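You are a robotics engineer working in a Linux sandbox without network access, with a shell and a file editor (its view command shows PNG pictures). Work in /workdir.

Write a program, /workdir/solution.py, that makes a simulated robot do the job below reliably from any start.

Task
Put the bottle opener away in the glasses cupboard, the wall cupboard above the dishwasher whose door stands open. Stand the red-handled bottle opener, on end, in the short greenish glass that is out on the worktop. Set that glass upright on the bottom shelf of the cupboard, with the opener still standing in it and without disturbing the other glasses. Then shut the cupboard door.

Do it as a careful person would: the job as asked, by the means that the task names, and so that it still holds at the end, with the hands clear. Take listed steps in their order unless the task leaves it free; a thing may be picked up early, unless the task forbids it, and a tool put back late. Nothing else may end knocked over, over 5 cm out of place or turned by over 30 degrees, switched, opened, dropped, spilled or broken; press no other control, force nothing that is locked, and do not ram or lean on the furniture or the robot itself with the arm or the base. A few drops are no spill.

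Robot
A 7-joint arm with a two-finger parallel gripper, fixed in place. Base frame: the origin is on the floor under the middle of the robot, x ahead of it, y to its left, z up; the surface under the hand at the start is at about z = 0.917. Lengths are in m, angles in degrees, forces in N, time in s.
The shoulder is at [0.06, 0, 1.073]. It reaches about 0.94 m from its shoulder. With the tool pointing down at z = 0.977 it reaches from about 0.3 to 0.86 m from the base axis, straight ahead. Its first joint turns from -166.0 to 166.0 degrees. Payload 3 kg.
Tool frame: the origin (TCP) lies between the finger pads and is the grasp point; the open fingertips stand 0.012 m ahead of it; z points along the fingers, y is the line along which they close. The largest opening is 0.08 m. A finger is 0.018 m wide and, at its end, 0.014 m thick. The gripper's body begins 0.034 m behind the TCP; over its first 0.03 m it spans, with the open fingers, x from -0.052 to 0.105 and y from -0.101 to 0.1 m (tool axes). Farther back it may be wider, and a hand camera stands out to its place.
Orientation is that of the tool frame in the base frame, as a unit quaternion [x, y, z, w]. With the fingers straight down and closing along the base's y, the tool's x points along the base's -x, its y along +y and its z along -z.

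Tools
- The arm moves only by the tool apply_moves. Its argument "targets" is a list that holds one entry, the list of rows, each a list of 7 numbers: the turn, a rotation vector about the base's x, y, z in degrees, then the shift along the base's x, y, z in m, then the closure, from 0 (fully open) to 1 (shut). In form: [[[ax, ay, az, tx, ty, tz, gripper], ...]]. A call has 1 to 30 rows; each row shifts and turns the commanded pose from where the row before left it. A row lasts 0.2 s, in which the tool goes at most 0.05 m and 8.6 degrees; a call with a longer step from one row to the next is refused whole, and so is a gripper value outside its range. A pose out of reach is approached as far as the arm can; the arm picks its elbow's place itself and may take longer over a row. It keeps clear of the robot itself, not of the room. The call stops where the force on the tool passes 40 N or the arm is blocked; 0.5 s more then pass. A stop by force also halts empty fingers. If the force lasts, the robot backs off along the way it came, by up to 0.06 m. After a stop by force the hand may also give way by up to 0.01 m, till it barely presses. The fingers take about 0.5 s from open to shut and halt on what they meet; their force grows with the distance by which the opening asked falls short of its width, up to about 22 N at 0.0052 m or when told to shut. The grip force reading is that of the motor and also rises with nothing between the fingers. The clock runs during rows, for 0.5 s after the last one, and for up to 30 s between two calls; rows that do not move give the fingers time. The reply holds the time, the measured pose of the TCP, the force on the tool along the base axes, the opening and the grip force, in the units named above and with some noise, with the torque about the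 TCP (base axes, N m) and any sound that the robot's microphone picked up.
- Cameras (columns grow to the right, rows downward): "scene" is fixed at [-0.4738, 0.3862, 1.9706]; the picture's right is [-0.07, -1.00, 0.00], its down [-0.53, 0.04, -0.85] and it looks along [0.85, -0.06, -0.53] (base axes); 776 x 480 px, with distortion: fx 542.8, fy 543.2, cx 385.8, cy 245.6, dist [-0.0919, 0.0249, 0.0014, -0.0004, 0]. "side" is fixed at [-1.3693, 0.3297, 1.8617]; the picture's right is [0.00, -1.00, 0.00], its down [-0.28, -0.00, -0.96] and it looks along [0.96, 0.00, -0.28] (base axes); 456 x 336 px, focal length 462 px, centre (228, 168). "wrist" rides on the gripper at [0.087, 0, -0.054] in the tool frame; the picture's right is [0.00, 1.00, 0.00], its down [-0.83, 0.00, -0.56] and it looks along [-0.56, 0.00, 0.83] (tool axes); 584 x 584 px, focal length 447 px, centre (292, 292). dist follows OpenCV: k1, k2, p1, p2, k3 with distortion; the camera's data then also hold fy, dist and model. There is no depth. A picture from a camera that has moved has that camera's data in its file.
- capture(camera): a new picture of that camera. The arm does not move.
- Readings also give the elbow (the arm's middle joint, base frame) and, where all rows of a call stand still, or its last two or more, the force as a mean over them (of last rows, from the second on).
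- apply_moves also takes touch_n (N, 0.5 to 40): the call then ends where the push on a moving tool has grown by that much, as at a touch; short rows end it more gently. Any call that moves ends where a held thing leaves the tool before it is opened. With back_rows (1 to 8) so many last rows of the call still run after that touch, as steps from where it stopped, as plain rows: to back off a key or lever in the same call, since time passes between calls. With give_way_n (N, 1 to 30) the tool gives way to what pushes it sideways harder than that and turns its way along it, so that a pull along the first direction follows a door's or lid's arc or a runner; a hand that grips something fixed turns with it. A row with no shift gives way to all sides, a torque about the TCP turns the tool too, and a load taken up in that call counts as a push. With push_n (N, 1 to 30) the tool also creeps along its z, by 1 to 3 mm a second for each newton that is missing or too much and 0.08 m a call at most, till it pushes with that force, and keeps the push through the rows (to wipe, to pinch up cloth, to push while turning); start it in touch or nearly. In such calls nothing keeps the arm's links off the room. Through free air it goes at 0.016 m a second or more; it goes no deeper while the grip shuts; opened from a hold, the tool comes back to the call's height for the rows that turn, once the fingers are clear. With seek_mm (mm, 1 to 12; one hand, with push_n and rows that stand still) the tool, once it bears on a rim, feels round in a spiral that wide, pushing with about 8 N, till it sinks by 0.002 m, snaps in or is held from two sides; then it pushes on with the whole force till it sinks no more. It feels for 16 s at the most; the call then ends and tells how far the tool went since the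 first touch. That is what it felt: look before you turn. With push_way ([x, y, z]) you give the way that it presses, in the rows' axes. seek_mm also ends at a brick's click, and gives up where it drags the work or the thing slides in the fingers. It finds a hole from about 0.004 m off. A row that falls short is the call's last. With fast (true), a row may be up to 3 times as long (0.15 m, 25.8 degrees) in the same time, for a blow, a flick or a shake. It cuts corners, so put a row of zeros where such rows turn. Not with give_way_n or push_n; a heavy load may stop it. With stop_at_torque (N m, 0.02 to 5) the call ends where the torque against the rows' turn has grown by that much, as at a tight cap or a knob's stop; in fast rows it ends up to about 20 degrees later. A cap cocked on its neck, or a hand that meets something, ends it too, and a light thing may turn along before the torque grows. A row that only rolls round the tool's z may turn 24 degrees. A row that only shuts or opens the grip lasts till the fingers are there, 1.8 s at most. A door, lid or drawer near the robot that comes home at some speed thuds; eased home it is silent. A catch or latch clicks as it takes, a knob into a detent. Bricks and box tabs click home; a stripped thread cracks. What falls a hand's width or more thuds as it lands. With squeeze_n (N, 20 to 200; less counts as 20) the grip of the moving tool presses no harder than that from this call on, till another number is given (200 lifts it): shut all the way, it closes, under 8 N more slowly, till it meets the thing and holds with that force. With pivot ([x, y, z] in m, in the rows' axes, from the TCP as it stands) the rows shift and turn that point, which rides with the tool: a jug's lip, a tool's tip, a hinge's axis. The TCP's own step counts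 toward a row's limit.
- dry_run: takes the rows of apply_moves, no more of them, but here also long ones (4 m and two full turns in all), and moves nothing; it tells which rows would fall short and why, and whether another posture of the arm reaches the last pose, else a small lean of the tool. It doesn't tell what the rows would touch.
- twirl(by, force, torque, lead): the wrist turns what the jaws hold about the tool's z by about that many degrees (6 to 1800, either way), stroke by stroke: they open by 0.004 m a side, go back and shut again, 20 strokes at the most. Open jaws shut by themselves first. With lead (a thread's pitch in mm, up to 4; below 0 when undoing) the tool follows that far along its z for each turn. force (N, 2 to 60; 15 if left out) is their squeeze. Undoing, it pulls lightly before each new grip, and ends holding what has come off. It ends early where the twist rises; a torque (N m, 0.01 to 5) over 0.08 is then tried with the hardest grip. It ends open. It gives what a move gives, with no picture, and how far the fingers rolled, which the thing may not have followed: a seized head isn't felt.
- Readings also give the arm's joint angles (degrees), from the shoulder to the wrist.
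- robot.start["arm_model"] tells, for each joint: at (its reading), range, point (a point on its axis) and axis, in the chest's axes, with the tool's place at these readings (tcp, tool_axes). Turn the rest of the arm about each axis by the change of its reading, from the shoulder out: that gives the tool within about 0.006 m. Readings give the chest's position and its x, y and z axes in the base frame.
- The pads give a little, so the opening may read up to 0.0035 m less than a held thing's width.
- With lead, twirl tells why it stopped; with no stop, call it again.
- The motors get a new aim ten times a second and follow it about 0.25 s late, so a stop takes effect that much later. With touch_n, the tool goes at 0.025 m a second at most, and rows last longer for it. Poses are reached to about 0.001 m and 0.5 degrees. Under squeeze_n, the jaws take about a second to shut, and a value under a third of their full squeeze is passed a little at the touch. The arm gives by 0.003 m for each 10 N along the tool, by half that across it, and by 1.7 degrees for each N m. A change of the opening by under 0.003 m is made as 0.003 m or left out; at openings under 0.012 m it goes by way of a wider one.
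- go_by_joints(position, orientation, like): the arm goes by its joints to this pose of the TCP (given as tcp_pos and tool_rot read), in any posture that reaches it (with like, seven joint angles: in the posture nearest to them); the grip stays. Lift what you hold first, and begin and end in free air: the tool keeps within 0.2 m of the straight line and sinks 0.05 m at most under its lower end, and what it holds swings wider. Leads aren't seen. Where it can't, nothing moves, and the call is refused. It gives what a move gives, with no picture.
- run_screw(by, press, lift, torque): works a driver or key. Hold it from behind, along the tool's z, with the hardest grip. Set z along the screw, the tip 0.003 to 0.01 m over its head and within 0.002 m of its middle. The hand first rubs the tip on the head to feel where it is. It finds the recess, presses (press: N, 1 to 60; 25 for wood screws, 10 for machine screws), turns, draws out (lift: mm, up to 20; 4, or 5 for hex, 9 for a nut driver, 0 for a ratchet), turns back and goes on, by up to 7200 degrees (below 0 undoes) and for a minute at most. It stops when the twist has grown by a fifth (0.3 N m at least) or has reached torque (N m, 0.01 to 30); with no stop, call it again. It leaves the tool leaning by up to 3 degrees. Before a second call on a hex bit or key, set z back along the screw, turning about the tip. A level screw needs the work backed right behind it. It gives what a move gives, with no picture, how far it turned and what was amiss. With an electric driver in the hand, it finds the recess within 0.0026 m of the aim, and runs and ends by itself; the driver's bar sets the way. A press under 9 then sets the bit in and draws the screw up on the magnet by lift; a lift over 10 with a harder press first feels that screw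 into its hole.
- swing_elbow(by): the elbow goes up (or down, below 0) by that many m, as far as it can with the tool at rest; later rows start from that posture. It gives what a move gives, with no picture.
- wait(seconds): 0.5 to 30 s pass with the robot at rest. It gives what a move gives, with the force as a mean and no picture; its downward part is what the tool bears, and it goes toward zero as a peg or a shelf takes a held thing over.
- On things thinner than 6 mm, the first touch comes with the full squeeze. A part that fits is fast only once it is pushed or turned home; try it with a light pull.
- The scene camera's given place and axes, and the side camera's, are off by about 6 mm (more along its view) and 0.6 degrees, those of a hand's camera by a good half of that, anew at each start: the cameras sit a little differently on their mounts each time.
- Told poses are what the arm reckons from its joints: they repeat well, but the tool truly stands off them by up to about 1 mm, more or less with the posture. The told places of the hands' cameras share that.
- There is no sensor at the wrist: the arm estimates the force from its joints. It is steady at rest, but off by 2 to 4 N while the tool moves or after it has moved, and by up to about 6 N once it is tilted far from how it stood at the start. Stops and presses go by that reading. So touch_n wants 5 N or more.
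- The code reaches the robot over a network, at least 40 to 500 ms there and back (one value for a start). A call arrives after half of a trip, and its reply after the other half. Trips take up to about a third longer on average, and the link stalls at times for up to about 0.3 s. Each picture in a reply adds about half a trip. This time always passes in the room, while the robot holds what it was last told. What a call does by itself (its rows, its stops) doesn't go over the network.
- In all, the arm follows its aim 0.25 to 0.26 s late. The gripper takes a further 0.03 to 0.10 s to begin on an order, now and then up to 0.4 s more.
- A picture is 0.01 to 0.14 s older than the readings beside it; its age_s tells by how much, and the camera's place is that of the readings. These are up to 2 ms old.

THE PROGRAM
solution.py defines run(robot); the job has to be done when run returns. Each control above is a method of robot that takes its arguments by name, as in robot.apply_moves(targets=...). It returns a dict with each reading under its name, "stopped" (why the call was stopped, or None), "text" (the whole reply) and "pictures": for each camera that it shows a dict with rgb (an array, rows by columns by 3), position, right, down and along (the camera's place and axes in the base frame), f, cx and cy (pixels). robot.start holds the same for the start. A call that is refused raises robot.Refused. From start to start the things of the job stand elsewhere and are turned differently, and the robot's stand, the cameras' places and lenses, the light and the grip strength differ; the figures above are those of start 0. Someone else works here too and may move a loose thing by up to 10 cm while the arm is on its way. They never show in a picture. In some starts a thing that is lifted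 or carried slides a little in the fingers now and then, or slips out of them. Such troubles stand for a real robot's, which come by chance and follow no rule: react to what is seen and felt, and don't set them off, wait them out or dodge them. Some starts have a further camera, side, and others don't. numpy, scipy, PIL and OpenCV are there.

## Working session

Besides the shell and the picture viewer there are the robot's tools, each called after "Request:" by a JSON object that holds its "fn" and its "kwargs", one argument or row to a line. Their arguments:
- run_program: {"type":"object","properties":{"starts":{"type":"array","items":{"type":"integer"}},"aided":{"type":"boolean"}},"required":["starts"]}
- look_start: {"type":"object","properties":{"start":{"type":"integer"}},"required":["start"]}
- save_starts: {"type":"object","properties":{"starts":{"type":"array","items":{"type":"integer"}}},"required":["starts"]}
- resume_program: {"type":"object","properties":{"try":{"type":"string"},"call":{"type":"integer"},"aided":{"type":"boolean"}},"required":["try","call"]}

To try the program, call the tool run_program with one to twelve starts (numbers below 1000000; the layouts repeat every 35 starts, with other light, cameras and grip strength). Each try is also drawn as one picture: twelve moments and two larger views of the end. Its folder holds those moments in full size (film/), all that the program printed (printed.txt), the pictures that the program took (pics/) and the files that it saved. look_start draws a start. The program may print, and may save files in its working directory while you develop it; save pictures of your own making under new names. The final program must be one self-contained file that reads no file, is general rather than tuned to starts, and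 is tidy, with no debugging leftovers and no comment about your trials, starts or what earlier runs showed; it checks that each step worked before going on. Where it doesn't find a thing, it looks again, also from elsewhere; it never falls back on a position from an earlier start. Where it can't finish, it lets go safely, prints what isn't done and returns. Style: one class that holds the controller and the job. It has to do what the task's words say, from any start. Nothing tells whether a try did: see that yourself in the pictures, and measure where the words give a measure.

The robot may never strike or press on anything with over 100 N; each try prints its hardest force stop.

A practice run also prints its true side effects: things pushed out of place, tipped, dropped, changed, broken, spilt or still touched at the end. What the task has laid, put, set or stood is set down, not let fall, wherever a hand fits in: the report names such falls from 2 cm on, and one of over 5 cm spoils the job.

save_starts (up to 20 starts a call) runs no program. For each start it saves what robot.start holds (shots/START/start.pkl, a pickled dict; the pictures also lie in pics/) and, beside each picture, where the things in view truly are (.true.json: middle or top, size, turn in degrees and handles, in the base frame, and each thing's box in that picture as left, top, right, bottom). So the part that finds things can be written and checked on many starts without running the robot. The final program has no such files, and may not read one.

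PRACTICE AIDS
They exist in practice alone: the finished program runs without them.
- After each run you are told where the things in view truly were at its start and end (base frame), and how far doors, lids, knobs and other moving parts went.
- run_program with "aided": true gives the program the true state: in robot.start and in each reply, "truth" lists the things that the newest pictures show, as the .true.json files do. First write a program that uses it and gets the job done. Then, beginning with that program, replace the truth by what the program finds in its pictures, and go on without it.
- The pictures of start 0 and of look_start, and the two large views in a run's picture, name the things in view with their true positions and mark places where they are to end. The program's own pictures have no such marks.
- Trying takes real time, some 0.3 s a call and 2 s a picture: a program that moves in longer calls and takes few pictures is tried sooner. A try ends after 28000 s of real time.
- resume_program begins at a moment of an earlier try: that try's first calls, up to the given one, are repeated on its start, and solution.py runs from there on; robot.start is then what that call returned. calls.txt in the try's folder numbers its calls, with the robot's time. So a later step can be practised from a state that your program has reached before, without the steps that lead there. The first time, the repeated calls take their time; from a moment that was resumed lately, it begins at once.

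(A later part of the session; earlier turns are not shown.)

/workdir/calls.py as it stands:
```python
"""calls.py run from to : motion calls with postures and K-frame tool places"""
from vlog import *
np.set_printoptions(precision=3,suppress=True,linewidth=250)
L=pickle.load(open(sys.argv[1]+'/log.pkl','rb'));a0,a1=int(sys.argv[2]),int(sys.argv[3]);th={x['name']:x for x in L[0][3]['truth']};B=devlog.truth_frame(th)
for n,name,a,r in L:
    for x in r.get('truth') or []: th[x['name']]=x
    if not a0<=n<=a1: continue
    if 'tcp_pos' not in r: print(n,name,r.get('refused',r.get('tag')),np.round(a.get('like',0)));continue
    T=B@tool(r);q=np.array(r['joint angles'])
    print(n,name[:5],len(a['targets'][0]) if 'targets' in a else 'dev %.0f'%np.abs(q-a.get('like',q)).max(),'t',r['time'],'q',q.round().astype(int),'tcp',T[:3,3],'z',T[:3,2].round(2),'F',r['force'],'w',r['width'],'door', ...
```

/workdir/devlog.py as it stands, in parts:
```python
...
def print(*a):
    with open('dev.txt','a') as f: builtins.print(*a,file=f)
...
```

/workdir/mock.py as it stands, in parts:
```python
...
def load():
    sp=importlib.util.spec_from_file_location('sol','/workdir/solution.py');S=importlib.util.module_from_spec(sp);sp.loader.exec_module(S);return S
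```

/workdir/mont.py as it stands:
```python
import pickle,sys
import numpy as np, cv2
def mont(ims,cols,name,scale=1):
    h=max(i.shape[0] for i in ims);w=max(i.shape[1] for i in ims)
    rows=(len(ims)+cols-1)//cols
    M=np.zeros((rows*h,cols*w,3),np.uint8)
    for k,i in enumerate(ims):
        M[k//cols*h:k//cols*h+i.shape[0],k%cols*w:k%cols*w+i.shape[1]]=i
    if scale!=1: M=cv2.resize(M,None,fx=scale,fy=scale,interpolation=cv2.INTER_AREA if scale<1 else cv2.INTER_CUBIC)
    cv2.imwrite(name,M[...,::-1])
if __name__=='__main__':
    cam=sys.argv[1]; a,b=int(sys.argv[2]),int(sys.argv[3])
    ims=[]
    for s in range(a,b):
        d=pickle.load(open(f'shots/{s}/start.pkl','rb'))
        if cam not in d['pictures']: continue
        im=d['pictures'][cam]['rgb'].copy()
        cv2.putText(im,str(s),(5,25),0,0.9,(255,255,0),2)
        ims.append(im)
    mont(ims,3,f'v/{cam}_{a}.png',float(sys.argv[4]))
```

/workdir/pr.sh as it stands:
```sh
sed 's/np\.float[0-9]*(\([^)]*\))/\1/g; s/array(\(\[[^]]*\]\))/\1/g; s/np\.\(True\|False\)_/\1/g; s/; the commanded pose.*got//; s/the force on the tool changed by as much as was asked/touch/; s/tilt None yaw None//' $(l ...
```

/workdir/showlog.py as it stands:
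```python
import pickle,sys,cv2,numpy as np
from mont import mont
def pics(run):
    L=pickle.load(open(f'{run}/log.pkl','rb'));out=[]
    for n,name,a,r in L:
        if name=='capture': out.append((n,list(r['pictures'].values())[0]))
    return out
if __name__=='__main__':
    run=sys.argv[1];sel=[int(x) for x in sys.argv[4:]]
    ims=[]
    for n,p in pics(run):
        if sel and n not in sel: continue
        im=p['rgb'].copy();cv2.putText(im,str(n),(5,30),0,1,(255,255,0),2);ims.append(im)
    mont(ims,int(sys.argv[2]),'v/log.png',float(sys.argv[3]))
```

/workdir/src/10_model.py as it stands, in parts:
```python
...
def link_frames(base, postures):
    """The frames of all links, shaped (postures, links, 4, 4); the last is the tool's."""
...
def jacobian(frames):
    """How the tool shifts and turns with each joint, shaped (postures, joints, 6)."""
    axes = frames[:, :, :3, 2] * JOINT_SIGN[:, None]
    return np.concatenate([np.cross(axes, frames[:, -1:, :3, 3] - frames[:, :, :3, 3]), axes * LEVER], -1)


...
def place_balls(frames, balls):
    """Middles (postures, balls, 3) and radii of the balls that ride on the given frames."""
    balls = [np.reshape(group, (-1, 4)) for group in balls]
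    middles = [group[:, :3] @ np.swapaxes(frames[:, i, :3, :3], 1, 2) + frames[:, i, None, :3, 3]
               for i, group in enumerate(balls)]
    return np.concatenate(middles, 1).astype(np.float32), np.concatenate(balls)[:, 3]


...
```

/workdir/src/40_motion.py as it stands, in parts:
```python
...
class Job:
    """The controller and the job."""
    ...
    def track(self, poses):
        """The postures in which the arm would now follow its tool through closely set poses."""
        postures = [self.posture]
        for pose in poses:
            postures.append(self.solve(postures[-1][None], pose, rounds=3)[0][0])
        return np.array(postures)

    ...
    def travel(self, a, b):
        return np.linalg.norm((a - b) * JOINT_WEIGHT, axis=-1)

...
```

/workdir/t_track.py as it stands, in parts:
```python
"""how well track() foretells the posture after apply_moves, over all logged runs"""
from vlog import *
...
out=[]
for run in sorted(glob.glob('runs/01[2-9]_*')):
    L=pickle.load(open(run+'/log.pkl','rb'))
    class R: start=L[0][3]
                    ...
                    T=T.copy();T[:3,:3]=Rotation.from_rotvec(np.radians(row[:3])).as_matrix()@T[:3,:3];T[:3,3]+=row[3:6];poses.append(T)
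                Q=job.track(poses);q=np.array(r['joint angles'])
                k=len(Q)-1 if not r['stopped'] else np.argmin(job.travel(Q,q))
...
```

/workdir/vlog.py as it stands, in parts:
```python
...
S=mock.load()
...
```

View /workdir/v/log.png

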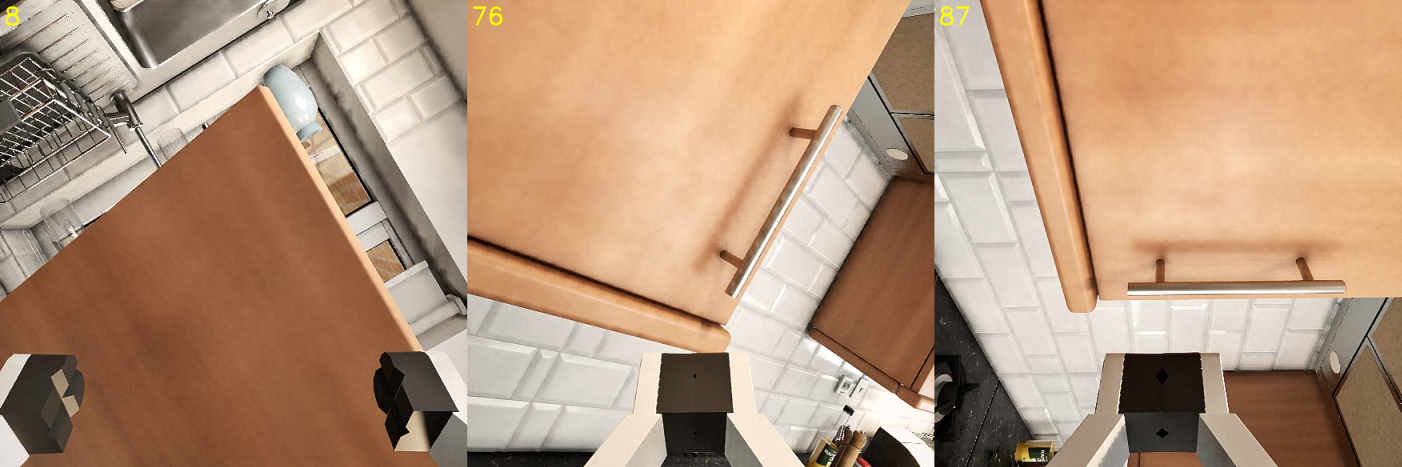

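```bash
cd /workdir; export OMP_NUM_THREADS=1 OPENBLAS_NUM_THREADS=1
python3 - <<'E'
from vlog import *
import glob,re
np.set_printoptions(precision=3,suppress=True,linewidth=250)
def weakest(q): return np.linalg.svd(S.jacobian(S.link_frames(np.eye(4),q)),compute_uv=False)[:,-1]
print(weakest(np.array([[-65.3,3.2,92.4,117.5,-67.8,96.7,-66.3],[-67.8,3.7,97.2,120,-70,100.3,-61.4],[-69.9,8.2,107.7,127.2,-78.5,113.5,-45.8]])))
out=[];keys=set();lines={}
for run in sorted(glob.glob('runs/01[2-9]_*')):
    L=pickle.load(open(run+'/log.pkl','rb'))
    class R: start=L[0][3]
    job=S.Job(R);prev=L[0][3]
    for n,name,a,r in L:
        if 'tcp_pos' not in r: continue
        keys|=set(r)
        for l in r['text'].split('\n'):
            k=re.sub(r'[-\d.]+','#',l)[:90]
            lines.setdefault(k,[]).append((run[5:],n))
        if name=='apply_moves':
            rows=np.array(a['targets'][0]);job.state=prev
            if np.abs(rows[:,:6]).max()>0:
                T=job.tool;poses=[]
                for row in rows:
                    T=T.copy();T[:3,:3]=Rotation.from_rotvec(np.radians(row[:3])).as_matrix()@T[:3,:3];T[:3,3]+=row[3:6];poses.append(T)
                Q=job.track(poses);q=np.array(r['joint angles'])
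                k=len(Q)-1 if not r['stopped'] else np.argmin(job.travel(Q,q))
                out.append((weakest(Q).min(),job.travel(Q[k],q),run,n,Q[weakest(Q).argmin()].round()))
        prev=r
out.sort(key=lambda x:x[0])
for x in out[:14]: print('%.4f %.1f'%x[:2],*x[2:])
print(np.percentile([x[0] for x in out],[5,10,25,50]));print(keys)
for k,v in lines.items():
    if len(v)<200: print(len(v),k,v[:6])
E
```

```text
[0.011 0.022 0.05 ]
0.0109 23.0 runs/013_start3 70 [-65.   3.  92. 118. -68.  97. -66.]
0.0155 2.7 runs/013_start4 25 [   3.   60.    7.   36.   -8.   83. -142.]
0.0280 0.5 runs/013_start4 21 [   2.   58.    7.   44.   -8.   77. -141.]
0.0284 0.5 runs/013_start4 22 [   2.   58.    7.   44.   -8.   76. -141.]
0.0299 0.7 runs/012_start26 26 [ 14.  -4.  -7. 155. -24.   9.  33.]
0.0303 0.8 runs/012_start26 24 [ 14.  -4.  -7. 155. -23.  10.  32.]
0.0309 0.1 runs/013_start4 30 [   9.   47.    7.   45.  -30.   94. -118.]
0.0326 1.7 runs/013_start13 84 [  42.   60.   47.   45.  -55.   94. -199.]
0.0334 1.3 runs/013_start13 83 [  41.   60.   48.   45.  -56.   94. -199.]
0.0334 0.9 runs/012_start26 23 [ 15.  -5.  -8. 155. -22.  11.  31.]
0.0350 0.8 runs/013_start4 70 [  10.   53.    8.   48.    3.   70. -153.]
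0.0355 2.0 runs/013_start11 57 [ -84.   -3.   46.  100.  -20.   13. -156.]
0.0359 0.7 runs/013_start4 23 [   2.   58.    7.   49.   -8.   71. -141.]
0.0379 1.9 runs/013_start11 58 [ -80.   -8.   42.  104.  -12.   12. -162.]
[0.047 0.06  0.076 0.092]
{'stopped', 'force', 'stopped in row 4', 'stopped in row 16', "joints allow a turn about the tool's z of", 'stopped in row 27', 'stopped in row 5', 'stopped in row 10', 'the wrist leant on something, up to 158 N', 'ft_torque', 'width', 'stopped in row 25', 'stopped in row 12', 'truth', 'heard', 'joint angles', 'arm_model', 'chest position', 'elbow', 'finger_force', 'time', 'stopped in row 11', 'pictures', 'stopped in row 19', 'the wrist leant on something, up to 17 N', 'the wrist leant on something, up to 19 N', 'text', 'stops so far', 'the wrist leant on something, up to 7 N', 'hardest press of base, trunk or arm so far', 'tool_rot', 'the wrist leant on something, up to 20 N', 'stopped in row 8', 'stopped in row 2', 'chest axes', 'stopped in row 13', 'tcp_pos', 'stopped in row 28', 'mean force', 'stopped in row 14', 'the forearm leant on something, up to 15 N', 'stopped in row 26', 'stopped in row 22', 'stopped in row 3', 'stopped in row 6', 'the wrist leant on something, up to 53 N', 'the wrist leant on something, up to 22 N', 'the forearm leant on something, up to 14 N'}
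144 mean force: [#, #, #] [('012_start0', 25), ('012_start0', 29), ('012_start0', 40), ('012_start0', 48), ('012_start0', 55), ('012_start0', 59)]
48 stopped in row #: the force on the tool changed by as much as was asked; the commanded pos [('012_start0', 38), ('012_start0', 54), ('012_start0', 69), ('012_start1', 23), ('012_start1', 35), ('012_start1', 36)]
14 heard: click [('012_start0', 69), ('012_start1', 64), ('012_start26', 91), ('012_start6', 73), ('013_start10', 68), ('013_start11', 73)]
2 the forearm leant on something, up to # N [('013_start11', 19), ('013_start3', 70)]
70 stops so far: #, the hardest at # N [('013_start11', 84), ('013_start11', 85), ('013_start11', 86), ('013_start15', 30), ('013_start15', 31), ('013_start15', 32)]
6 stopped in row #: the force on the tool passed its limit at # N (the readings are from aft [('013_start11', 84), ('013_start3', 86), ('013_start3', 89), ('013_start3', 93), ('013_start3', 96), ('013_start3', 99)]
6 stopped in row #: the held thing left the tool; the commanded pose is now the measured one [('013_start13', 27), ('013_start13', 89), ('013_start13', 108), ('013_start15', 26), ('013_start4', 147), ('013_start4', 158)]
7 the wrist leant on something, up to # N [('013_start15', 30), ('013_start15', 31), ('013_start15', 32), ('013_start15', 33), ('013_start15', 34), ('013_start15', 35)]
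45 hardest press of base, trunk or arm so far: # N [('013_start15', 30), ('013_start15', 31), ('013_start15', 32), ('013_start15', 33), ('013_start15', 34), ('013_start15', 35)]
8 stopped: the force on the tool passed its limit at # N (the readings are from after the st [('013_start15', 30), ('013_start3', 78), ('013_start3', 81), ('013_start3', 85), ('013_start3', 88), ('013_start3', 92)]
2 stopped in row #: the arm was blocked; the commanded pose is now the measured one [('013_start15', 31), ('013_start3', 70)]
1 stopped: the arm was blocked (hand on something outside); the commanded pose is now the me [('013_start15', 32)]
3 stopped: the arm was blocked; the commanded pose is now the measured one [('013_start15', 33), ('013_start15', 34), ('013_start2', 59)]
42 stops so far: # [('013_start2', 59), ('013_start2', 60), ('013_start2', 62), ('013_start2', 64), ('013_start2', 65), ('013_start2', 67)]
1 stopped: the held thing left the tool; the commanded pose is now the measured one [('013_start4', 27)]
1 heard: thud [('013_start4', 158)]
```

```bash
cd /workdir; for s in 13 4 15; do echo == $s; bash pr.sh runs/013_start$s 170 | grep -v "find_rims\|search\|fit_kitchen\|plan_carry" | head -62; done
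```

```text
== 13
< 0 find_kitchen_roughly ('err at shelf', [-12.,  -2.], 'yaw', 0.0, 'door', 60.75)
< 7 find_door (59.5, 62.0)
< 10 survey ('err at shelf', [ 1.9, -0.2], 'yaw', -1.15, 'door', 59.5)
    15 find_standing_opener (0.0, None, 168)
> 15 pick_opener t 30.5
    16 find_lying_opener (0.9, [1.6, 2.8, 1. ], 0.8)
    19 find_lying_opener (0.92, [-0.8,  0.7,  1. ], 0.3)
  call 23 apply_moves t 42.4 stopped stopped in row 3: touch dev 0.0 F [-3.6, -2.6, 3.3] w 0.051 []
   held 25 bottle opener [ 3.9 -0.2 13.8] 18.0 w 0.0207
> 26 stand_opener t 48.3
  call 27 apply_moves t 56.9 stopped stopped in row 12: the held thing left the tool; the commanded pose is now the measured one dev 0.0 F [-0.6, -1.9, -0.8] w 0.0 []
   truth 27 bottle opener [0.586, 0.266, 0.922] tilt 1 yaw 36.0 
Setback: the move was stopped: stopped in row 12: the held thing left the tool; the commanded pose is now the measured one.
> 27 let_go t 56.9
   truth 28 bottle opener [0.585, 0.268, 0.922] tilt 0 yaw 36.0 
    33 find_standing_opener (0.0, None, -146)
> 33 pick_opener t 68.7
    34 find_lying_opener (0.9, [38.3, 22.7,  1. ], 180.0)
   truth 36 bottle opener [0.543, 0.289, 0.924] tilt 46 yaw 17.0 
   truth 37 bottle opener [0.519, 0.31, 0.922] tilt 0 yaw -2.0 
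    38 find_lying_opener (0.81, [42.5, -1.7,  1. ], 177.4)
    40 find_lying_opener (0.84, [41.8, -2.4,  1. ], 176.4)
   held 45 bottle opener [-38.    2.3  20.6] -157.6 w 0.0187
   held 46 bottle opener [-38.1   2.2  19.1] -160.2 w 0.0187
> 46 stand_opener t 93.1
   held 49 bottle opener [-37.3   0.6  21. ] -157.5 w 0.0187
    50 find_held_opener [0.84, 'was', [0.8, 0. , 4.9], 20.5, 'now', [-7.5,  0. ,  7.2], 19.0, 'true', [-38. ,   0.8,  19.4], -159.6]
< 54 set_down (False, [ -0.5,   0.3, -11.1])
Setback: the opener did not come to rest in the glass.
> 55 let_go t 116.9
> 55 lay_opener t 116.9
  call 61 apply_moves t 132.2 stopped stopped in row 14: touch dev 0.0 F [-1.1, -2.9, 1.9] w 0.0184 []
< 61 set_down (True, [-0.2, -0. , -0.3])
    69 find_standing_opener (0.0, None, 93)
> 69 pick_opener t 146.4
    70 find_lying_opener (0.85, [ 1.9, -9.9,  1. ], 0.7)
    76 find_lying_opener (0.93, [0. , 0.6, 1. ], -0.5)
  call 80 apply_moves t 161.4 stopped stopped in row 4: touch dev 0.0 F [-1.9, -3.2, 1.6] w 0.051 []
   held 82 bottle opener [ 1.8 -0.5 13.3] 9.9 w 0.0211
> 83 stand_opener t 167.6
   held 85 bottle opener [ 2.4  0.9 17.3] 12.9 w 0.0187
    87 find_held_opener [0.94, 'was', [ 2.1, -0. , 11.7], 12.0, 'now', [ 2.1,  0. , 17. ], 15.0, 'true', [ 2.6, -0.4, 18.1], 11.6]
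  call 89 apply_moves t 183.2 stopped stopped in row 8: the held thing left the tool; the commanded pose is now the measured one dev 0.0 F [-2.0, -3.6, 1.9] w 0.0 []
   truth 89 bottle opener [0.858, 0.344, 0.927] tilt 136 yaw -33.0 
Setback: the move was stopped: stopped in row 8: the held thing left the tool; the commanded pose is now the measured one.
> 89 let_go t 183.2
   truth 90 bottle opener [0.863, 0.329, 0.917] tilt 173 yaw -27.0 
    91 find_standing_opener (0.0, None, 154)
> 91 pick_opener t 185.4
    92 find_lying_opener (0.92, [ 2.9, -1. , -1.7], -2.0)
    97 find_lying_opener (0.94, [-0. ,  1. , -1.7], -2.2)
  call 101 apply_moves t 204.1 stopped stopped in row 4: touch dev 0.0 F [-0.3, -0.7, 1.3] w 0.0507 []
   held 103 bottle opener [ 3.  -0.4 10. ] 27.1 w 0.0211
   held 104 bottle opener [ 3.8  0.2 14.7] 25.2 w 0.0194
> 104 stand_opener t 210.4
  call 108 apply_moves t 222.7 stopped stopped in row 5: the held thing left the tool; the commanded pose is now the measured one dev 0.0 F [-0.4, -0.7, 0.1] w 0.0 []
   truth 108 bottle opener [0.639, 0.49, 0.923] tilt 26 yaw 153.0 
Setback: the move was stopped: stopped in row 5: the held thing left the tool; the commanded pose is now the measured one.
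> 108 let_go t 222.7
   truth 109 bottle opener [0.634, 0.489, 0.922] tilt 0 yaw 152.0 
    110 find_standing_opener (0.09, 154.0, -29)
> 110 pick_opener t 225.9
== 4
< 0 find_kitchen_roughly ('err at shelf', [-7.9,  0.5], 'yaw', -1.13, 'door', 62.25)
< 9 find_door (59.75, 62.0)
< 12 survey ('err at shelf', [-2.2,  0. ], 'yaw', -0.87, 'door', 59.75)
    14 find_standing_opener (0.0, None, 11)
> 14 pick_opener t 31.9
    15 find_lying_opener (0.81, [-1.4, -3.9,  1. ], 6.3)
    19 find_lying_opener (0.92, [0.1, 0.1, 1. ], 1.6)
   held 24 bottle opener [-0.8 -0.6  5.5] -4.9 w 0.022
> 25 stand_opener t 51.7
  call 27 go_by_joints t 60.2 stopped the held thing left the tool; the commanded pose is now the measured one dev 27.0 F [1.4, -3.0, -1.0] w 0.0 []
   truth 27 bottle opener [0.776, 0.053, 0.921] tilt 18 yaw 136.0 
Setback: the move was stopped: the held thing left the tool; the commanded pose is now the measured one.
> 27 let_go t 60.2
    33 find_standing_opener (0.0, None, 0)
> 33 pick_opener t 69.6
    34 find_lying_opener (0.9, [-0.2, -2.1,  0.5], 3.5)
    37 find_lying_opener (0.87, [0.4, 0.3, 0.5], 0.8)
   held 42 bottle opener [-45.1  -0.8  23.1] -159.9 w 0.0177
> 43 stand_opener t 88.7
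Setback: the arm cannot reach the glass.
> 43 let_go t 88.7
> 43 lay_opener t 88.7
  call 46 apply_moves t 101.2 stopped stopped in row 13: touch dev 0.0 F [0.2, 0.0, 0.1] w 0.0177 []
< 46 set_down (True, [ 0.8,  0.4, -0.2])
    55 find_standing_opener (0.0, None, 27)
> 55 pick_opener t 115.6
    56 find_lying_opener (0.0, None, None)
    60 find_lying_opener (0.93, [-0.3, -0.9,  0.5], 3.7)
    63 find_lying_opener (0.92, [-0.7, -0. ,  0.5], 3.0)
  call 67 apply_moves t 135.4 stopped stopped in row 4: touch dev 0.0 F [1.6, 0.3, 2.6] w 0.0508 []
   held 69 bottle opener [-0.1  0.8 11.6] -2.7 w 0.0217
> 70 stand_opener t 141.4
    74 find_held_opener [0.94, 'was', [-0.5,  0. , 10.6], -3.0, 'now', [0.3, 0. , 9.9], -4.0, 'true', [ 0.1,  0.2, 12.9], -4.1]
    82 find_held_opener [0.94, 'was', [-0.5,  0. , 10.6], -3.0, 'now', [0.3, 0. , 9.9], -4.0, 'true', [-0.3,  0. , 12.9], -4.0]
    90 find_held_opener [0.88, 'was', [-0.5,  0. , 10.6], -3.0, 'now', [1. , 0. , 8.4], -7.0, 'true', [ 0.2, -0.1, 12.2], -2.6]
    98 find_held_opener [0.93, 'was', [-0.5,  0. , 10.6], -3.0, 'now', [-0.5,  0. ,  9.9], -5.5, 'true', [-0.5,  1.4, 12.6], -3.0]
Setback: the glass does not stay in its place.
> 103 let_go t 190.9
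> 103 lay_opener t 190.9
  call 107 apply_moves t 200.2 stopped stopped in row 12: touch dev 0.0 F [1.9, -0.3, 2.2] w 0.022 []
   held 107 bottle opener [-0.3  0.6 13. ] -6.8 w 0.022
< 107 set_down (True, [-0.3, -0.1,  0.7])
    116 find_standing_opener (0.0, None, -59)
> 116 pick_opener t 213.4
    117 find_lying_opener (0.0, None, None)
    120 find_lying_opener (0.88, [-1. ,  0.2,  0.5], 3.3)
    122 find_lying_opener (0.94, [-0. ,  1.1,  0.5], 1.2)
   held 127 bottle opener [3.  0.2 5.3] 19.9 w 0.022
> 128 stand_opener t 232.5
   held 129 bottle opener [2.5 1.2 4.1] 25.1 w 0.022
    131 find_held_opener [0.93, 'was', [2.1, 0. , 5.1], 19.9, 'now', [1.3, 0. , 5.8], 24.4, 'true', [2.5, 0.5, 4.9], 23.4]
  call 135 apply_moves t 251.1 stopped stopped in row 27: touch dev 0.0 F [0.5, -0.8, 0.9] w 0.022 []
< 135 set_down (True, [-0.4,  0.5, -1. ])
   truth 136 bottle opener [0.73, -0.075, 0.981] tilt 56 yaw 80.0 
    138 find_standing_opener (0.92, 300.0, -58)
> 138 shelve_glass t 256.6
    141 find_standing_opener (0.92, 300.0, -58)
    144 find_standing_opener (0.95, 300.0, -58)
   held 145 green glass [-10.8  -0.5  17.8] 0.0 w 0.0675
  call 147 apply_moves t 274.6 stopped stopped in row 5: the held thing left the tool; the commanded pose is now the measured one dev 0.0 F [0.7, -2.6, -2.5] w 0.0 []
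   truth 147 bottle opener [0.692, -0.042, 0.981] tilt 57 yaw 96.0 
   truth 147 green glass [0.688, -0.03, 0.95] tilt 0 yaw -154.0 
== 15
< 0 find_kitchen_roughly ('err at shelf', [-16.5, -12.4], 'yaw', -1.37, 'door', 62.25)
< 8 find_door (60.0, 62.0)
< 12 survey ('err at shelf', [-0.9,  0.9], 'yaw', 0.04, 'door', 60.0)
    15 find_standing_opener (0.0, None, -50)
> 15 pick_opener t 31.4
    16 find_lying_opener (0.89, [ 0.4, -2.2,  1. ], 1.0)
    20 find_lying_opener (0.93, [-0.5, -0.1,  1. ], -0.7)
   held 25 bottle opener [ 1.9 -0.2  5.4] 17.9 w 0.022
  call 26 apply_moves t 51.1 stopped stopped in row 6: the held thing left the tool; the commanded pose is now the measured one dev 0.0 F [1.0, 0.8, -1.3] w 0.0 []
   truth 26 bottle opener [0.507, -0.204, 0.921] tilt 18 yaw 88.0 
Setback: the move was stopped: stopped in row 6: the held thing left the tool; the commanded pose is now the measured one.
> 26 let_go t 51.1
  call 30 go_by_joints t 57.8 stopped the force on the tool passed its limit at 103 N (the readings are from after the stop); the commanded pose is now the measured one d
  call 31 apply_moves t 59.5 stopped stopped in row 2: the arm was blocked; the commanded pose is now the measured one dev 0.0 F [0.0, 1.0, -0.5] w 0.08 []
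  call 32 go_by_joints t 61.1 stopped the arm was blocked (hand on something outside); the commanded pose is now the measured one dev 30.8 F [-0.2, 1.9, -1.0] w 0.08 []
  call 33 go_by_joints t 63.0 stopped the arm was blocked; the commanded pose is now the measured one dev 21.4 F [0.0, 1.2, -1.3] w 0.08 []
  call 34 go_by_joints t 64.5 stopped the arm was blocked; the commanded pose is now the measured one dev 25.8 F [0.2, 1.6, 0.4] w 0.08 []
    36 find_standing_opener (0.0, None, -49)
> 36 pick_opener t 66.9
    37 find_lying_opener (0.93, [ 1.8, -0.5,  0.5], 0.2)
    41 find_lying_opener (0.92, [0.2, 0.7, 0.5], 2.9)
   held 46 bottle opener [1.1 1.5 4.8] 12.1 w 0.022
> 47 stand_opener t 88.0
   held 50 bottle opener [-0.6  0.3  5.5] 16.5 w 0.022
    51 find_held_opener [0.9, 'was', [ 0.8, -0. ,  4.3], 12.1, 'now', [-2.2,  0. ,  8.8], 30.1, 'true', [-0.6,  0.3,  5.5], 16.5]
  call 55 apply_moves t 109.6 stopped stopped in row 26: touch dev 0.0 F [-0.8, 1.1, -1.5] w 0.022 []
< 55 set_down (True, [-0.4,  0.3,  1.5])
   truth 56 bottle opener [0.662, -0.008, 0.982] tilt 57 yaw 124.0 
    58 find_standing_opener (0.9, 353.0, -13)
> 58 shelve_glass t 114.4
    60 find_standing_opener (0.92, 353.0, -13)
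    63 find_standing_opener (0.9, -8.0, -13)
   held 64 green glass [-11.5   0.1  14.8] 0.0 w 0.068
    67 find_standing_opener (0.91, 349.0, -16)
  call 69 apply_moves t 143.2 stopped stopped in row 10: touch dev 0.0 F [0.8, -0.5, -2.9] w 0.068 []
< 69 set_down (True, [-0.3,  0.1, -0. ])
> 72 check_shelf t 149.9
    73 find_standing_opener (0.93, 349.0, -11)
> 73 push_door t 149.9
  call 78 go_by_joints REFUSED [  97.   17.  -38.  129. -114.  134.   -8.]
   truth 81 glasses cupboard door [0.62, 0.045, 1.705]  38.4
   truth 82 glasses cupboard door [0.664, -0.073, 1.705]  13.5
  call 83 apply_moves t 184.7 stopped None dev 0.0 F [0.4, -1.5, -5.4] w 0.0 ['heard: click']
   truth 83 glasses cupboard door [0.707, -0.125, 1.705]  -0.0
< 86 find_door (0.25, -0.0)
Done: the glass stands in the shut cupboard with the opener in it.
real time 309
```

```bash
cd /workdir; export OMP_NUM_THREADS=1 OPENBLAS_NUM_THREADS=1; python3 near.py runs/013_start15 27 31 | cut -c1-150; python3 calls.py runs/013_start15 26 30 | cut -c1-170;  python3 near.py runs/013_start2 57 60 | cut -c1-150; python3 calls.py runs/013_start2 56 62 | cut -c1-200; python3 calls.py runs/013_start13 20 45 | cut -c1-150; bash pr.sh runs/013_start4 170 | sed -n '/^> 70/,/^> 103/p;/^> 138/,$p' | grep -v plan_carry | head -70
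```

```text
base [-0.583 -0.703] 45.0
27 apply [ -10    6  -26  126   23   60 -133] door 62.0 62.0 
       0.033 f3 L7.24 t0 [ 0.014 -0.614  0.996] end 0.033
       0.046 f0 L7.25 t11 [-0.016 -0.5    0.968] end 0.046
29 apply [ -10    2  -26  124   20   66 -130] door 62.0 62.0 
       0.015 f14 L6.2 t11 [ 0.004 -0.601  1.253] end 0.015
       0.033 f3 L7.24 t0 [ 0.014 -0.614  0.995] end 0.067
30 go_by [  -5    0  -21  123    8   63 -123] door 62.0 62.0 the force on the tool passed its limit at 103 N (t
       -0.017 f14 L6.2 t11 [-0.027 -0.491  1.285] end -0.017
       0.024 f15 L6.2 t11 [-0.027 -0.491  1.285] end 0.024
31 apply [  -4    0  -21  123    7   63 -123] door 62.0 62.0 stopped in row 2: the arm was blocked; the command
       -0.017 f14 L6.2 t0 [-0.027 -0.491  1.285] end -0.017
       0.024 f15 L6.2 t0 [-0.027 -0.491  1.285] end 0.025
26 apply 11 t 51.1 q [ -10    6  -26  126   23   60 -133] tcp [-0.053 -0.53   0.97 ] z [-0.21  0.26 -0.94] F [1.0, 0.8, -1.3] w 0.0 door 62.0 stopped in row 6: the held t
27 apply 7 t 53.8 q [ -10    6  -26  126   23   60 -133] tcp [-0.053 -0.531  0.97 ] z [-0.21  0.26 -0.94] F [1.1, 0.7, -1.3] w 0.08 door 62.0  
28 capture look_round/find_glass 0
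29 apply 5 t 55.8 q [ -10    2  -26  124   20   66 -130] tcp [-0.05  -0.535  1.016] z [-0.21  0.26 -0.94] F [2.2, 1.1, -1.3] w 0.08 door 62.0  
30 go_by dev 27 t 57.8 q [  -5    0  -21  123    8   63 -123] tcp [-0.06  -0.471  1.035] z [-0.13  0.08 -0.99] F [0.6, 2.1, -0.7] w 0.08 door 62.0 the force on the tool p
base [-0.533 -0.653] 0.0
57 apply [ 79   7  -7 119 -86  77 -55] door 62.0 62.0 
       0.069 door L6.0 t11 [-0.322 -0.194  1.227] end 0.069
       0.077 stand1 L3.2 t11 [-0.497 -0.521  1.377] end 0.077
58 go_by [ 73   2 -10 117 -65  67 -63] door 62.0 62.0 
       0.024 door L6.2 t11 [-0.287 -0.142  1.275] end 0.024
       0.073 f14 L7.24 t11 [-0.088 -0.214  1.252] end 0.073
59 go_by [ 71   0 -11 116 -58  65 -66] door 62.0 62.4 the arm was blocked; the commanded pose is now the
       -0.004 door L6.2 t11 [-0.262 -0.153  1.303] end -0.004
       0.059 f14 L7.24 t11 [-0.069 -0.229  1.255] end 0.059
60 go_by [ 44 -21   4 134 -60  60 -50] door 62.4 62.4 
       -0.005 door L6.2 t1 [-0.257 -0.167  1.309] end 0.087
       0.037 f14 L7.24 t7 [-0.066 -0.35   1.283] end 0.042
56 capture look_round/find_glass/home_in/stand_opener 0
57 apply 4 t 113.7 q [ 79   7  -7 119 -86  77 -55] tcp [-0.12  -0.161  1.134] z [ 0.97 -0.17 -0.17] F [2.3, 0.6, -0.9] w 0.0216 door 62.0  
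58 go_by dev 13 t 116.0 q [ 73   2 -10 117 -65  67 -63] tcp [-0.082 -0.205  1.143] z [ 0.81 -0.25 -0.53] F [0.7, 0.7, 0.1] w 0.0216 door 62.0  
59 go_by dev 28 t 117.5 q [ 71   0 -11 116 -58  65 -66] tcp [-0.073 -0.212  1.147] z [ 0.75 -0.23 -0.62] F [1.0, 0.9, 0.8] w 0.0216 door 62.4 the arm was blocked; the commanded pose is now the measure
60 go_by dev 0 t 122.4 q [ 44 -21   4 134 -60  60 -50] tcp [-0.059 -0.369  1.196] z [ 0.76 -0.3  -0.58] F [0.9, 1.2, 0.6] w 0.0216 door 62.4  
61 capture look_at/look_round/find_glass/home_in 0
62 go_by dev 1 t 125.8 q [ 48 -36   4 139 -21  72 -77] tcp [-0.188 -0.395  1.18 ] z [ 0.34 -0.17 -0.93] F [1.8, 0.1, 0.0] w 0.0216 door 62.4  
20 apply 1 t 37.2 q [ 17  -7  11 142 -32  40  60] tcp [-0.128 -0.555  0.991] z [ 0.3  -0.25 -0.92] F [0.6, -2.1, -0.3] w 0.051 door 62.0  
21 apply 2 t 38.2 q [ 17  -6  11 143 -34  39  63] tcp [-0.13  -0.557  0.977] z [ 0.3  -0.25 -0.92] F [0.1, -2.5, -0.4] w 0.051 door 62.0  
22 apply 11 t 41.1 q [ 16   0  11 143 -40  35  69] tcp [-0.13  -0.558  0.935] z [ 0.3  -0.26 -0.92] F [-1.7, -1.6, 1.2] w 0.051 door 62.0  
23 apply 5 t 42.4 q [ 16   0  11 143 -41  35  69] tcp [-0.13  -0.557  0.933] z [ 0.3  -0.26 -0.92] F [-3.6, -2.6, 3.3] w 0.051 door 62.0 stopped in ro
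24 apply 1 t 43.2 q [ 16   0  11 143 -40  35  69] tcp [-0.13  -0.557  0.935] z [ 0.3  -0.26 -0.92] F [-2.5, -0.9, 1.2] w 0.051 door 62.0  
25 apply 7 t 45.6 q [ 16   0  11 143 -40  34  69] tcp [-0.13  -0.557  0.934] z [ 0.3  -0.26 -0.92] F [-1.3, -1.2, -1.0] w 0.0207 door 62.0  
26 apply 10 t 48.3 q [ 17  -9  11 141 -30  43  58] tcp [-0.13  -0.556  1.012] z [ 0.3  -0.26 -0.92] F [-1.4, -1.5, -0.4] w 0.0207 door 62.0  
27 apply 12 t 56.9 q [ 21  -6  14 135 -39  47  28] tcp [-0.119 -0.5    1.038] z [ 0.43 -0.29 -0.86] F [-0.6, -1.9, -0.8] w 0.0 door 62.0 stopped in ro
28 apply 7 t 59.5 q [ 21  -6  14 135 -39  47  28] tcp [-0.119 -0.5    1.038] z [ 0.43 -0.29 -0.86] F [-0.1, -2.3, 0.0] w 0.0799 door 62.0  
29 capture look_round/find_glass 0
30 apply 7 t 62.0 q [ 23 -12  15 132 -33  54  23] tcp [-0.136 -0.488  1.1  ] z [ 0.43 -0.28 -0.86] F [-0.2, -0.9, -0.2] w 0.0799 door 62.0  
31 apply 12 t 65.7 q [ 28  -8  14 125 -40  47 -32] tcp [-0.111 -0.419  1.133] z [ 0.58 -0.15 -0.8 ] F [-0.2, 0.5, -2.6] w 0.0799 door 62.0  
32 apply 12 t 68.7 q [ 30  -3  14 118 -46  40 -87] tcp [-0.097 -0.346  1.166] z [ 0.69  0.01 -0.73] F [-1.8, -1.8, 1.7] w 0.0799 door 62.0  
33 capture look_at/look_round/find_glass 0
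34 capture look_round/find_opener/pick_opener 0
35 apply 12 t 74.2 q [  21   14   12  109  -16   65 -146] tcp [-0.062 -0.465  1.006] z [ 0.02 -0.23 -0.97] F [-0.9, -2.3, -0.9] w 0.0799 door 62.0  
36 go_by dev 0 t 75.2 q [  23   16    9  108  -13   68 -153] tcp [-0.064 -0.475  0.992] z [-0.07 -0.24 -0.97] F [-1.9, -1.9, -0.6] w 0.0799 door 62.0 
37 go_by dev 3 t 76.8 q [  17   23   12   96   -7   81 -183] tcp [-0.05  -0.489  0.992] z [-0.29 -0.2  -0.94] F [-1.3, -1.7, -0.2] w 0.0799 door 62.0 
38 capture look_round/find_opener/home_in/pick_opener 0
39 apply 12 t 81.2 q [  19   14   13  110    9   72 -148] tcp [-0.12  -0.443  0.991] z [-0.33  0.03 -0.94] F [-0.6, -2.5, -0.2] w 0.0799 door 62.0  
40 capture look_round/find_opener/home_in/pick_opener 0
41 apply 1 t 82.5 q [  19   14   13  110    9   72 -148] tcp [-0.119 -0.443  0.991] z [-0.33  0.03 -0.94] F [-0.7, -2.9, -0.1] w 0.051 door 62.0  
42 apply 1 t 83.4 q [  19   16   13  111    9   70 -147] tcp [-0.121 -0.443  0.976] z [-0.34  0.03 -0.94] F [-1.9, -1.8, 0.0] w 0.051 door 62.0  
43 apply 11 t 86.2 q [  22   19   10  113   10   65 -149] tcp [-0.12  -0.444  0.935] z [-0.34  0.03 -0.94] F [0.0, -1.3, 0.4] w 0.051 door 62.0  
44 apply 5 t 87.8 q [  22   20   10  112    9   65 -148] tcp [-0.119 -0.443  0.926] z [-0.35  0.03 -0.94] F [-0.8, -2.6, 0.8] w 0.051 door 62.0  
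45 apply 7 t 90.3 q [  22   20   10  112    9   65 -148] tcp [-0.119 -0.443  0.926] z [-0.35  0.03 -0.94] F [-0.7, -2.5, 0.7] w 0.0187 door 62.0  
> 70 stand_opener t 141.4
    74 find_held_opener [0.94, 'was', [-0.5,  0. , 10.6], -3.0, 'now', [0.3, 0. , 9.9], -4.0, 'true', [ 0.1,  0.2, 12.9], -4.1]
    75 find_rims ([0.33, 0.24, 0.17], [ 0.051, -0.667,  0.99 ], [  74.1, -238.2,    0. ])
    79 find_rims ([0.74, 0.17, 0.17], [-0.024, -0.431,  0.99 ], [-0.9, -2.2,  0. ])
    82 find_held_opener [0.94, 'was', [-0.5,  0. , 10.6], -3.0, 'now', [0.3, 0. , 9.9], -4.0, 'true', [-0.3,  0. , 12.9], -4.0]
    83 find_rims ([0.29, 0.19, 0.16], [ 0.052, -0.667,  0.99 ], [  75.1, -238.2,    0. ])
    87 find_rims ([0.73, 0.17, 0.16], [-0.024, -0.431,  0.99 ], [-0.9, -2.2,  0. ])
    90 find_held_opener [0.88, 'was', [-0.5,  0. , 10.6], -3.0, 'now', [1. , 0. , 8.4], -7.0, 'true', [ 0.2, -0.1, 12.2], -2.6]
    91 find_rims ([0.31, 0.18, 0.16], [ 0.052, -0.666,  0.99 ], [  75.1, -237.2,    0. ])
    95 find_rims ([0.72, 0.17, 0.15], [-0.025, -0.431,  0.99 ], [-1.9, -2.2,  0. ])
    98 find_held_opener [0.93, 'was', [-0.5,  0. , 10.6], -3.0, 'now', [-0.5,  0. ,  9.9], -5.5, 'true', [-0.5,  1.4, 12.6], -3.0]
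    99 find_rims ([0.3, 0.22, 0.17], [ 0.051, -0.666,  0.99 ], [  74.1, -237.2,    0. ])
    103 find_rims ([0.7, 0.18, 0.14], [-0.025, -0.43 ,  0.99 ], [-1.9, -1.2,  0. ])
Setback: the glass does not stay in its place.
> 103 let_go t 190.9
> 138 shelve_glass t 256.6
    141 find_rims ([0.55, 0.15, 0.14], [-0.025, -0.428,  0.99 ], [-1.9,  0.8,  0. ])
    141 find_standing_opener (0.92, 300.0, -58)
    144 find_rims ([0.31, -1.0, -1.0], [-0.023, -0.428,  0.99 ], [0.1, 0.8, 0. ])
    144 find_standing_opener (0.95, 300.0, -58)
   held 145 green glass [-10.8  -0.5  17.8] 0.0 w 0.0675
  call 147 apply_moves t 274.6 stopped stopped in row 5: the held thing left the tool; the commanded pose is now the measured one dev 0.0 F [0.7, -2.6, -2.5] w 0.0 []
   truth 147 bottle opener [0.692, -0.042, 0.981] tilt 57 yaw 96.0 
   truth 147 green glass [0.688, -0.03, 0.95] tilt 0 yaw -154.0 
Setback: the move was stopped: stopped in row 5: the held thing left the tool; the commanded pose is now the measured one.
> 147 let_go t 274.6
    150 find_rims ([0.64, 0.17, 0.16], [-0.078, -0.437,  0.99 ], [-0.4, -1.2,  0. ])
    150 find_standing_opener (0.91, 326.0, -40)
> 150 shelve_glass t 279.3
    152 find_rims ([0.57, 0.17, 0.15], [-0.078, -0.435,  0.99 ], [-0.4,  0.8,  0. ])
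    152 find_standing_opener (0.94, 322.0, -40)
    155 find_rims ([0.35, -1.0, -1.0], [-0.078, -0.435,  0.99 ], [-0.4,  0.8,  0. ])
    155 find_standing_opener (0.9, 326.0, -40)
   held 156 green glass [-11.3  -0.3  16.5] 0.0 w 0.0683
  call 158 apply_moves t 297.2 stopped stopped in row 8: the held thing left the tool; the commanded pose is now the measured one dev 0.0 F [-0.1, -3.4, -2.4] w 0.0 ['hea
   truth 158 bottle opener [0.623, 0.002, 0.982] tilt 56 yaw 69.0 
   truth 158 green glass [0.63, 0.013, 0.95] tilt 0 yaw -157.0 
Setback: the move was stopped: stopped in row 8: the held thing left the tool; the commanded pose is now the measured one.
> 158 let_go t 297.2
   truth 159 bottle opener [0.627, 0.0, 0.981] tilt 56 yaw 72.0 
    161 find_rims ([0.54, 0.22, 0.18], [-0.149, -0.447,  0.99 ], [ 0.2, -1.7,  0. ])
    161 find_standing_opener (0.9, 300.0, -65)
> 161 shelve_glass t 301.6
    164 find_rims ([0.51, 0.16, 0.15], [-0.15 , -0.445,  0.99 ], [-0.8,  0.3,  0. ])
    164 find_standing_opener (0.94, 296.0, -65)
    167 find_rims ([0.32, -1.0, -1.0], [-0.15 , -0.445,  0.99 ], [-0.8,  0.3,  0. ])
    167 find_standing_opener (0.92, 300.0, -65)
   held 168 green glass [-10.9  -0.3  17.1] 0.0 w 0.068
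   truth 170 green glass [0.648, -0.015, 1.427] tilt 2 yaw -141.0 
    171 find_standing_opener (0.95, 315.0, -49)
  call 173 apply_moves t 330.9 stopped stopped in row 10: touch dev 0.0 F [1.6, -2.6, -1.2] w 0.0675 []
< 173 set_down (True, [ 0.3, -0.1, -0.1])
> 176 check_shelf t 338.0
    177 find_rims ([0.62, 0.16, 0.1], [ 0.069, -0.45 ,  1.444], [-0.9,  0.3,  0. ])
    177 find_standing_opener (0.93, 330.0, -39)
> 177 push_glass_in t 338.0
   truth 181 bottle opener [0.803, -0.172, 1.435] tilt 56 yaw 95.0 
   truth 181 green glass [0.801, -0.159, 1.404] tilt 0 yaw -134.0 
> 182 check_shelf t 350.8
    183 find_rims ([0.38, 0.11, 0.04], [ 0.09 , -0.45 ,  1.444], [-3.3, -0. ,  0. ])
    183 find_standing_opener (0.85, 314.0, -43)
> 183 push_door t 350.8
  call 188 go_by_joints REFUSED [ 58.  47. -19.  66. -91. 111. -49.]
   truth 192 glasses cupboard door [0.762, 0.187, 1.705]  38.4
   truth 193 glasses cupboard door [0.802, 0.075, 1.705]  14.8
   truth 194 glasses cupboard door [0.824, 0.044, 1.705]  7.4
  call 195 apply_moves t 388.5 stopped None dev 0.0 F [-0.4, -1.3, -2.1] w 0.0 ['heard: click']
   truth 195 glasses cupboard door [0.849, 0.016, 1.705]  -0.0
< 198 find_door (0.5, -0.0)
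Done: the glass stands in the shut cupboard with the opener in it.
```

```bash
cd /workdir; export OMP_NUM_THREADS=1 OPENBLAS_NUM_THREADS=1; python3 showlog.py runs/013_start13 4 0.65 16 34 38 40 70 76 92 110
```

```text
(no output)
```

View /workdir/v/log.png

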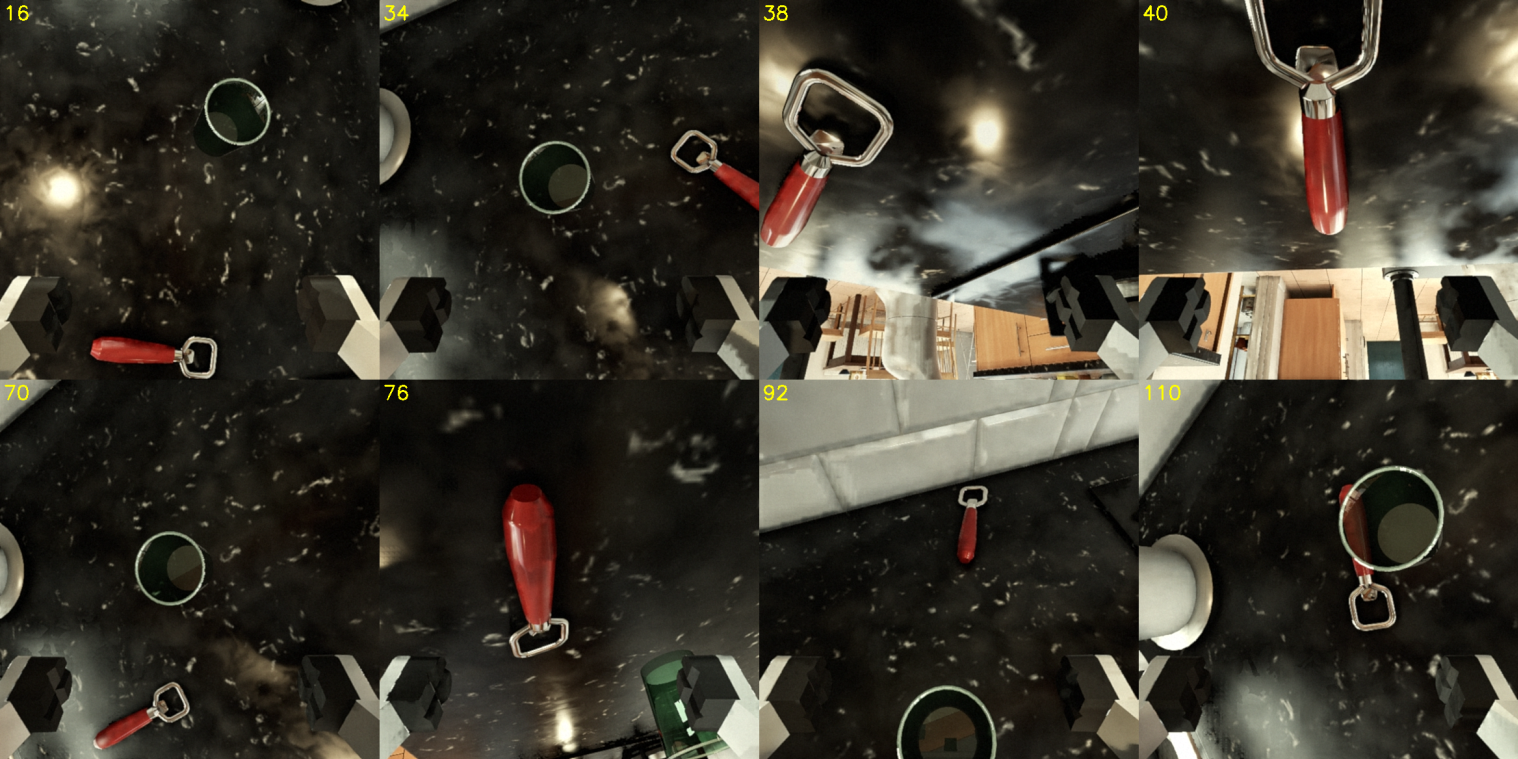

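```bash
cd /workdir; export OMP_NUM_THREADS=1 OPENBLAS_NUM_THREADS=1
python3 - <<'E'
from vlog import *
import glob
np.set_printoptions(precision=2,suppress=True,linewidth=250)
out=[];ref=0
for run in sorted(glob.glob('runs/01[2-9]_*')):
    for n,name,a,r in pickle.load(open(run+'/log.pkl','rb')):
        if name!='go_by_joints': continue
        if 'refused' in r: ref+=1;print('ref',run,n,np.round(a['like']),r['refused'][:100]);continue
        if r['stopped']: continue
        q=np.array(r['joint angles']);f=S.link_frames(np.eye(4),np.array([q,a['like']]))
        m,_=S.place_balls(f,S.LINK_BALLS);e=np.linalg.norm(m[0]-m[1],axis=1)[8:].max()
        out.append((e*1000,run[5:],n,np.round(a['like']),q.round(),round(f[1,3,2,2],2),round(f[1,3,2,3]-f[1,-1,2,3],2),round(f[1,-1,2,2],2)))
out.sort(key=lambda x:-x[0]);print(len(out),ref,np.percentile([x[0] for x in out],[50,80,90,95,99]))
for x in out[:14]: print('%.0f'%x[0],*x[1:])
E
```

```text
ref runs/012_start0 7 [ 39. -63.  -3. 137.  69.  87.  -8.] it found no way there; nothing moved
ref runs/012_start0 62 [  78.   19.   12.  110. -113.  108.  -63.] it found no way there; nothing moved
ref runs/012_start1 6 [ 11. -59.  -8. 128.  29.  68. -42.] it found no way there; nothing moved
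ref runs/012_start6 12 [  7. -78. -14. 131. -10.  70.  -7.] it found no way there; nothing moved
ref runs/013_start15 78 [  97.   17.  -38.  129. -114.  134.   -8.] it found no way there; nothing moved
ref runs/013_start4 188 [ 58.  47. -19.  66. -91. 111. -49.] it found no way there; nothing moved
ref runs/013_start5 7 [ 12. -77. -16. 130.  34.  89. -13.] it found no way there; nothing moved
ref runs/013_start5 77 [ 56.  -3.   3. 144. -92. 135. -72.] it found no way there; nothing moved
385 8 [ 2.1   4.24  7.22 12.02 64.31]
294 013_start34 69 [ -80.   22.  120.  125. -138.  100.  -35.] [ -56.  -40.   68.  120. -101.   53.  -14.] -0.33 -0.0 0.49
157 013_start8 8 [ 24. -70. -15. 131.  28.  75.  -9.] [ -8. -63.  -9. 128.  49.  92. -27.] -0.24 -0.21 -0.49
125 013_start10 7 [  5. -56. -26. 119.  37.  93. -31.] [-24. -46. -16. 117.  52. 108. -44.] -0.36 -0.15 -0.49
106 013_start11 7 [  5. -57. -25. 120.  36.  93. -30.] [-19. -49. -18. 118.  49. 105. -41.] -0.36 -0.15 -0.49
56 013_start2 94 [  66.  -19.   -8.  128. -109.   95.  -64.] [  34.  -20.   19.  128. -102.   86.  -61.] -0.05 0.01 0.28
32 013_start2 43 [ 84. -60. -49. 164. -38.  82. 101.] [ 80. -56. -45. 164. -34.  79.  98.] -0.65 0.29 -0.98
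24 013_start5 37 [ 37. -56. -46. 164. -36.  80.  93.] [ 33. -53. -43. 164. -33.  78.  90.] -0.59 0.31 -0.98
21 012_start26 93 [  81.  -40.  -37.  133. -123.   95.   -5.] [  76.  -38.  -34.  133. -121.   91.   -3.] -0.39 -0.05 0.18
21 013_start2 42 [ 63. -52. -28. 155. -15.  81.  90.] [ 59. -50. -24. 155. -12.  80.  88.] -0.36 0.24 -0.99
19 012_start26 83 [  77.  -39.  -38.  133.  -80.   90. -107.] [  72.  -36.  -36.  134.  -78.   87. -108.] -0.39 0.12 -0.53
19 013_start12 70 [  65.  -40.  -16.  151. -124.  113.  -42.] [  60.  -39.  -12.  151. -122.  110.  -40.] -0.17 -0.01 0.49
18 013_start34 62 [-24.  14.  85. 125. -89. 119. -25.] [-20.  11.  80. 125. -87. 116. -24.] -0.24 0.2 0.06
18 012_start26 84 [ 75. -40. -30. 157. -76. 127. -98.] [ 70. -39. -26. 157. -75. 124. -99.] -0.32 0.2 -0.11
16 013_start5 36 [ 22. -54. -33. 157. -13.  71.  92.] [ 19. -52. -30. 158. -10.  71.  89.] -0.44 0.24 -0.97
```

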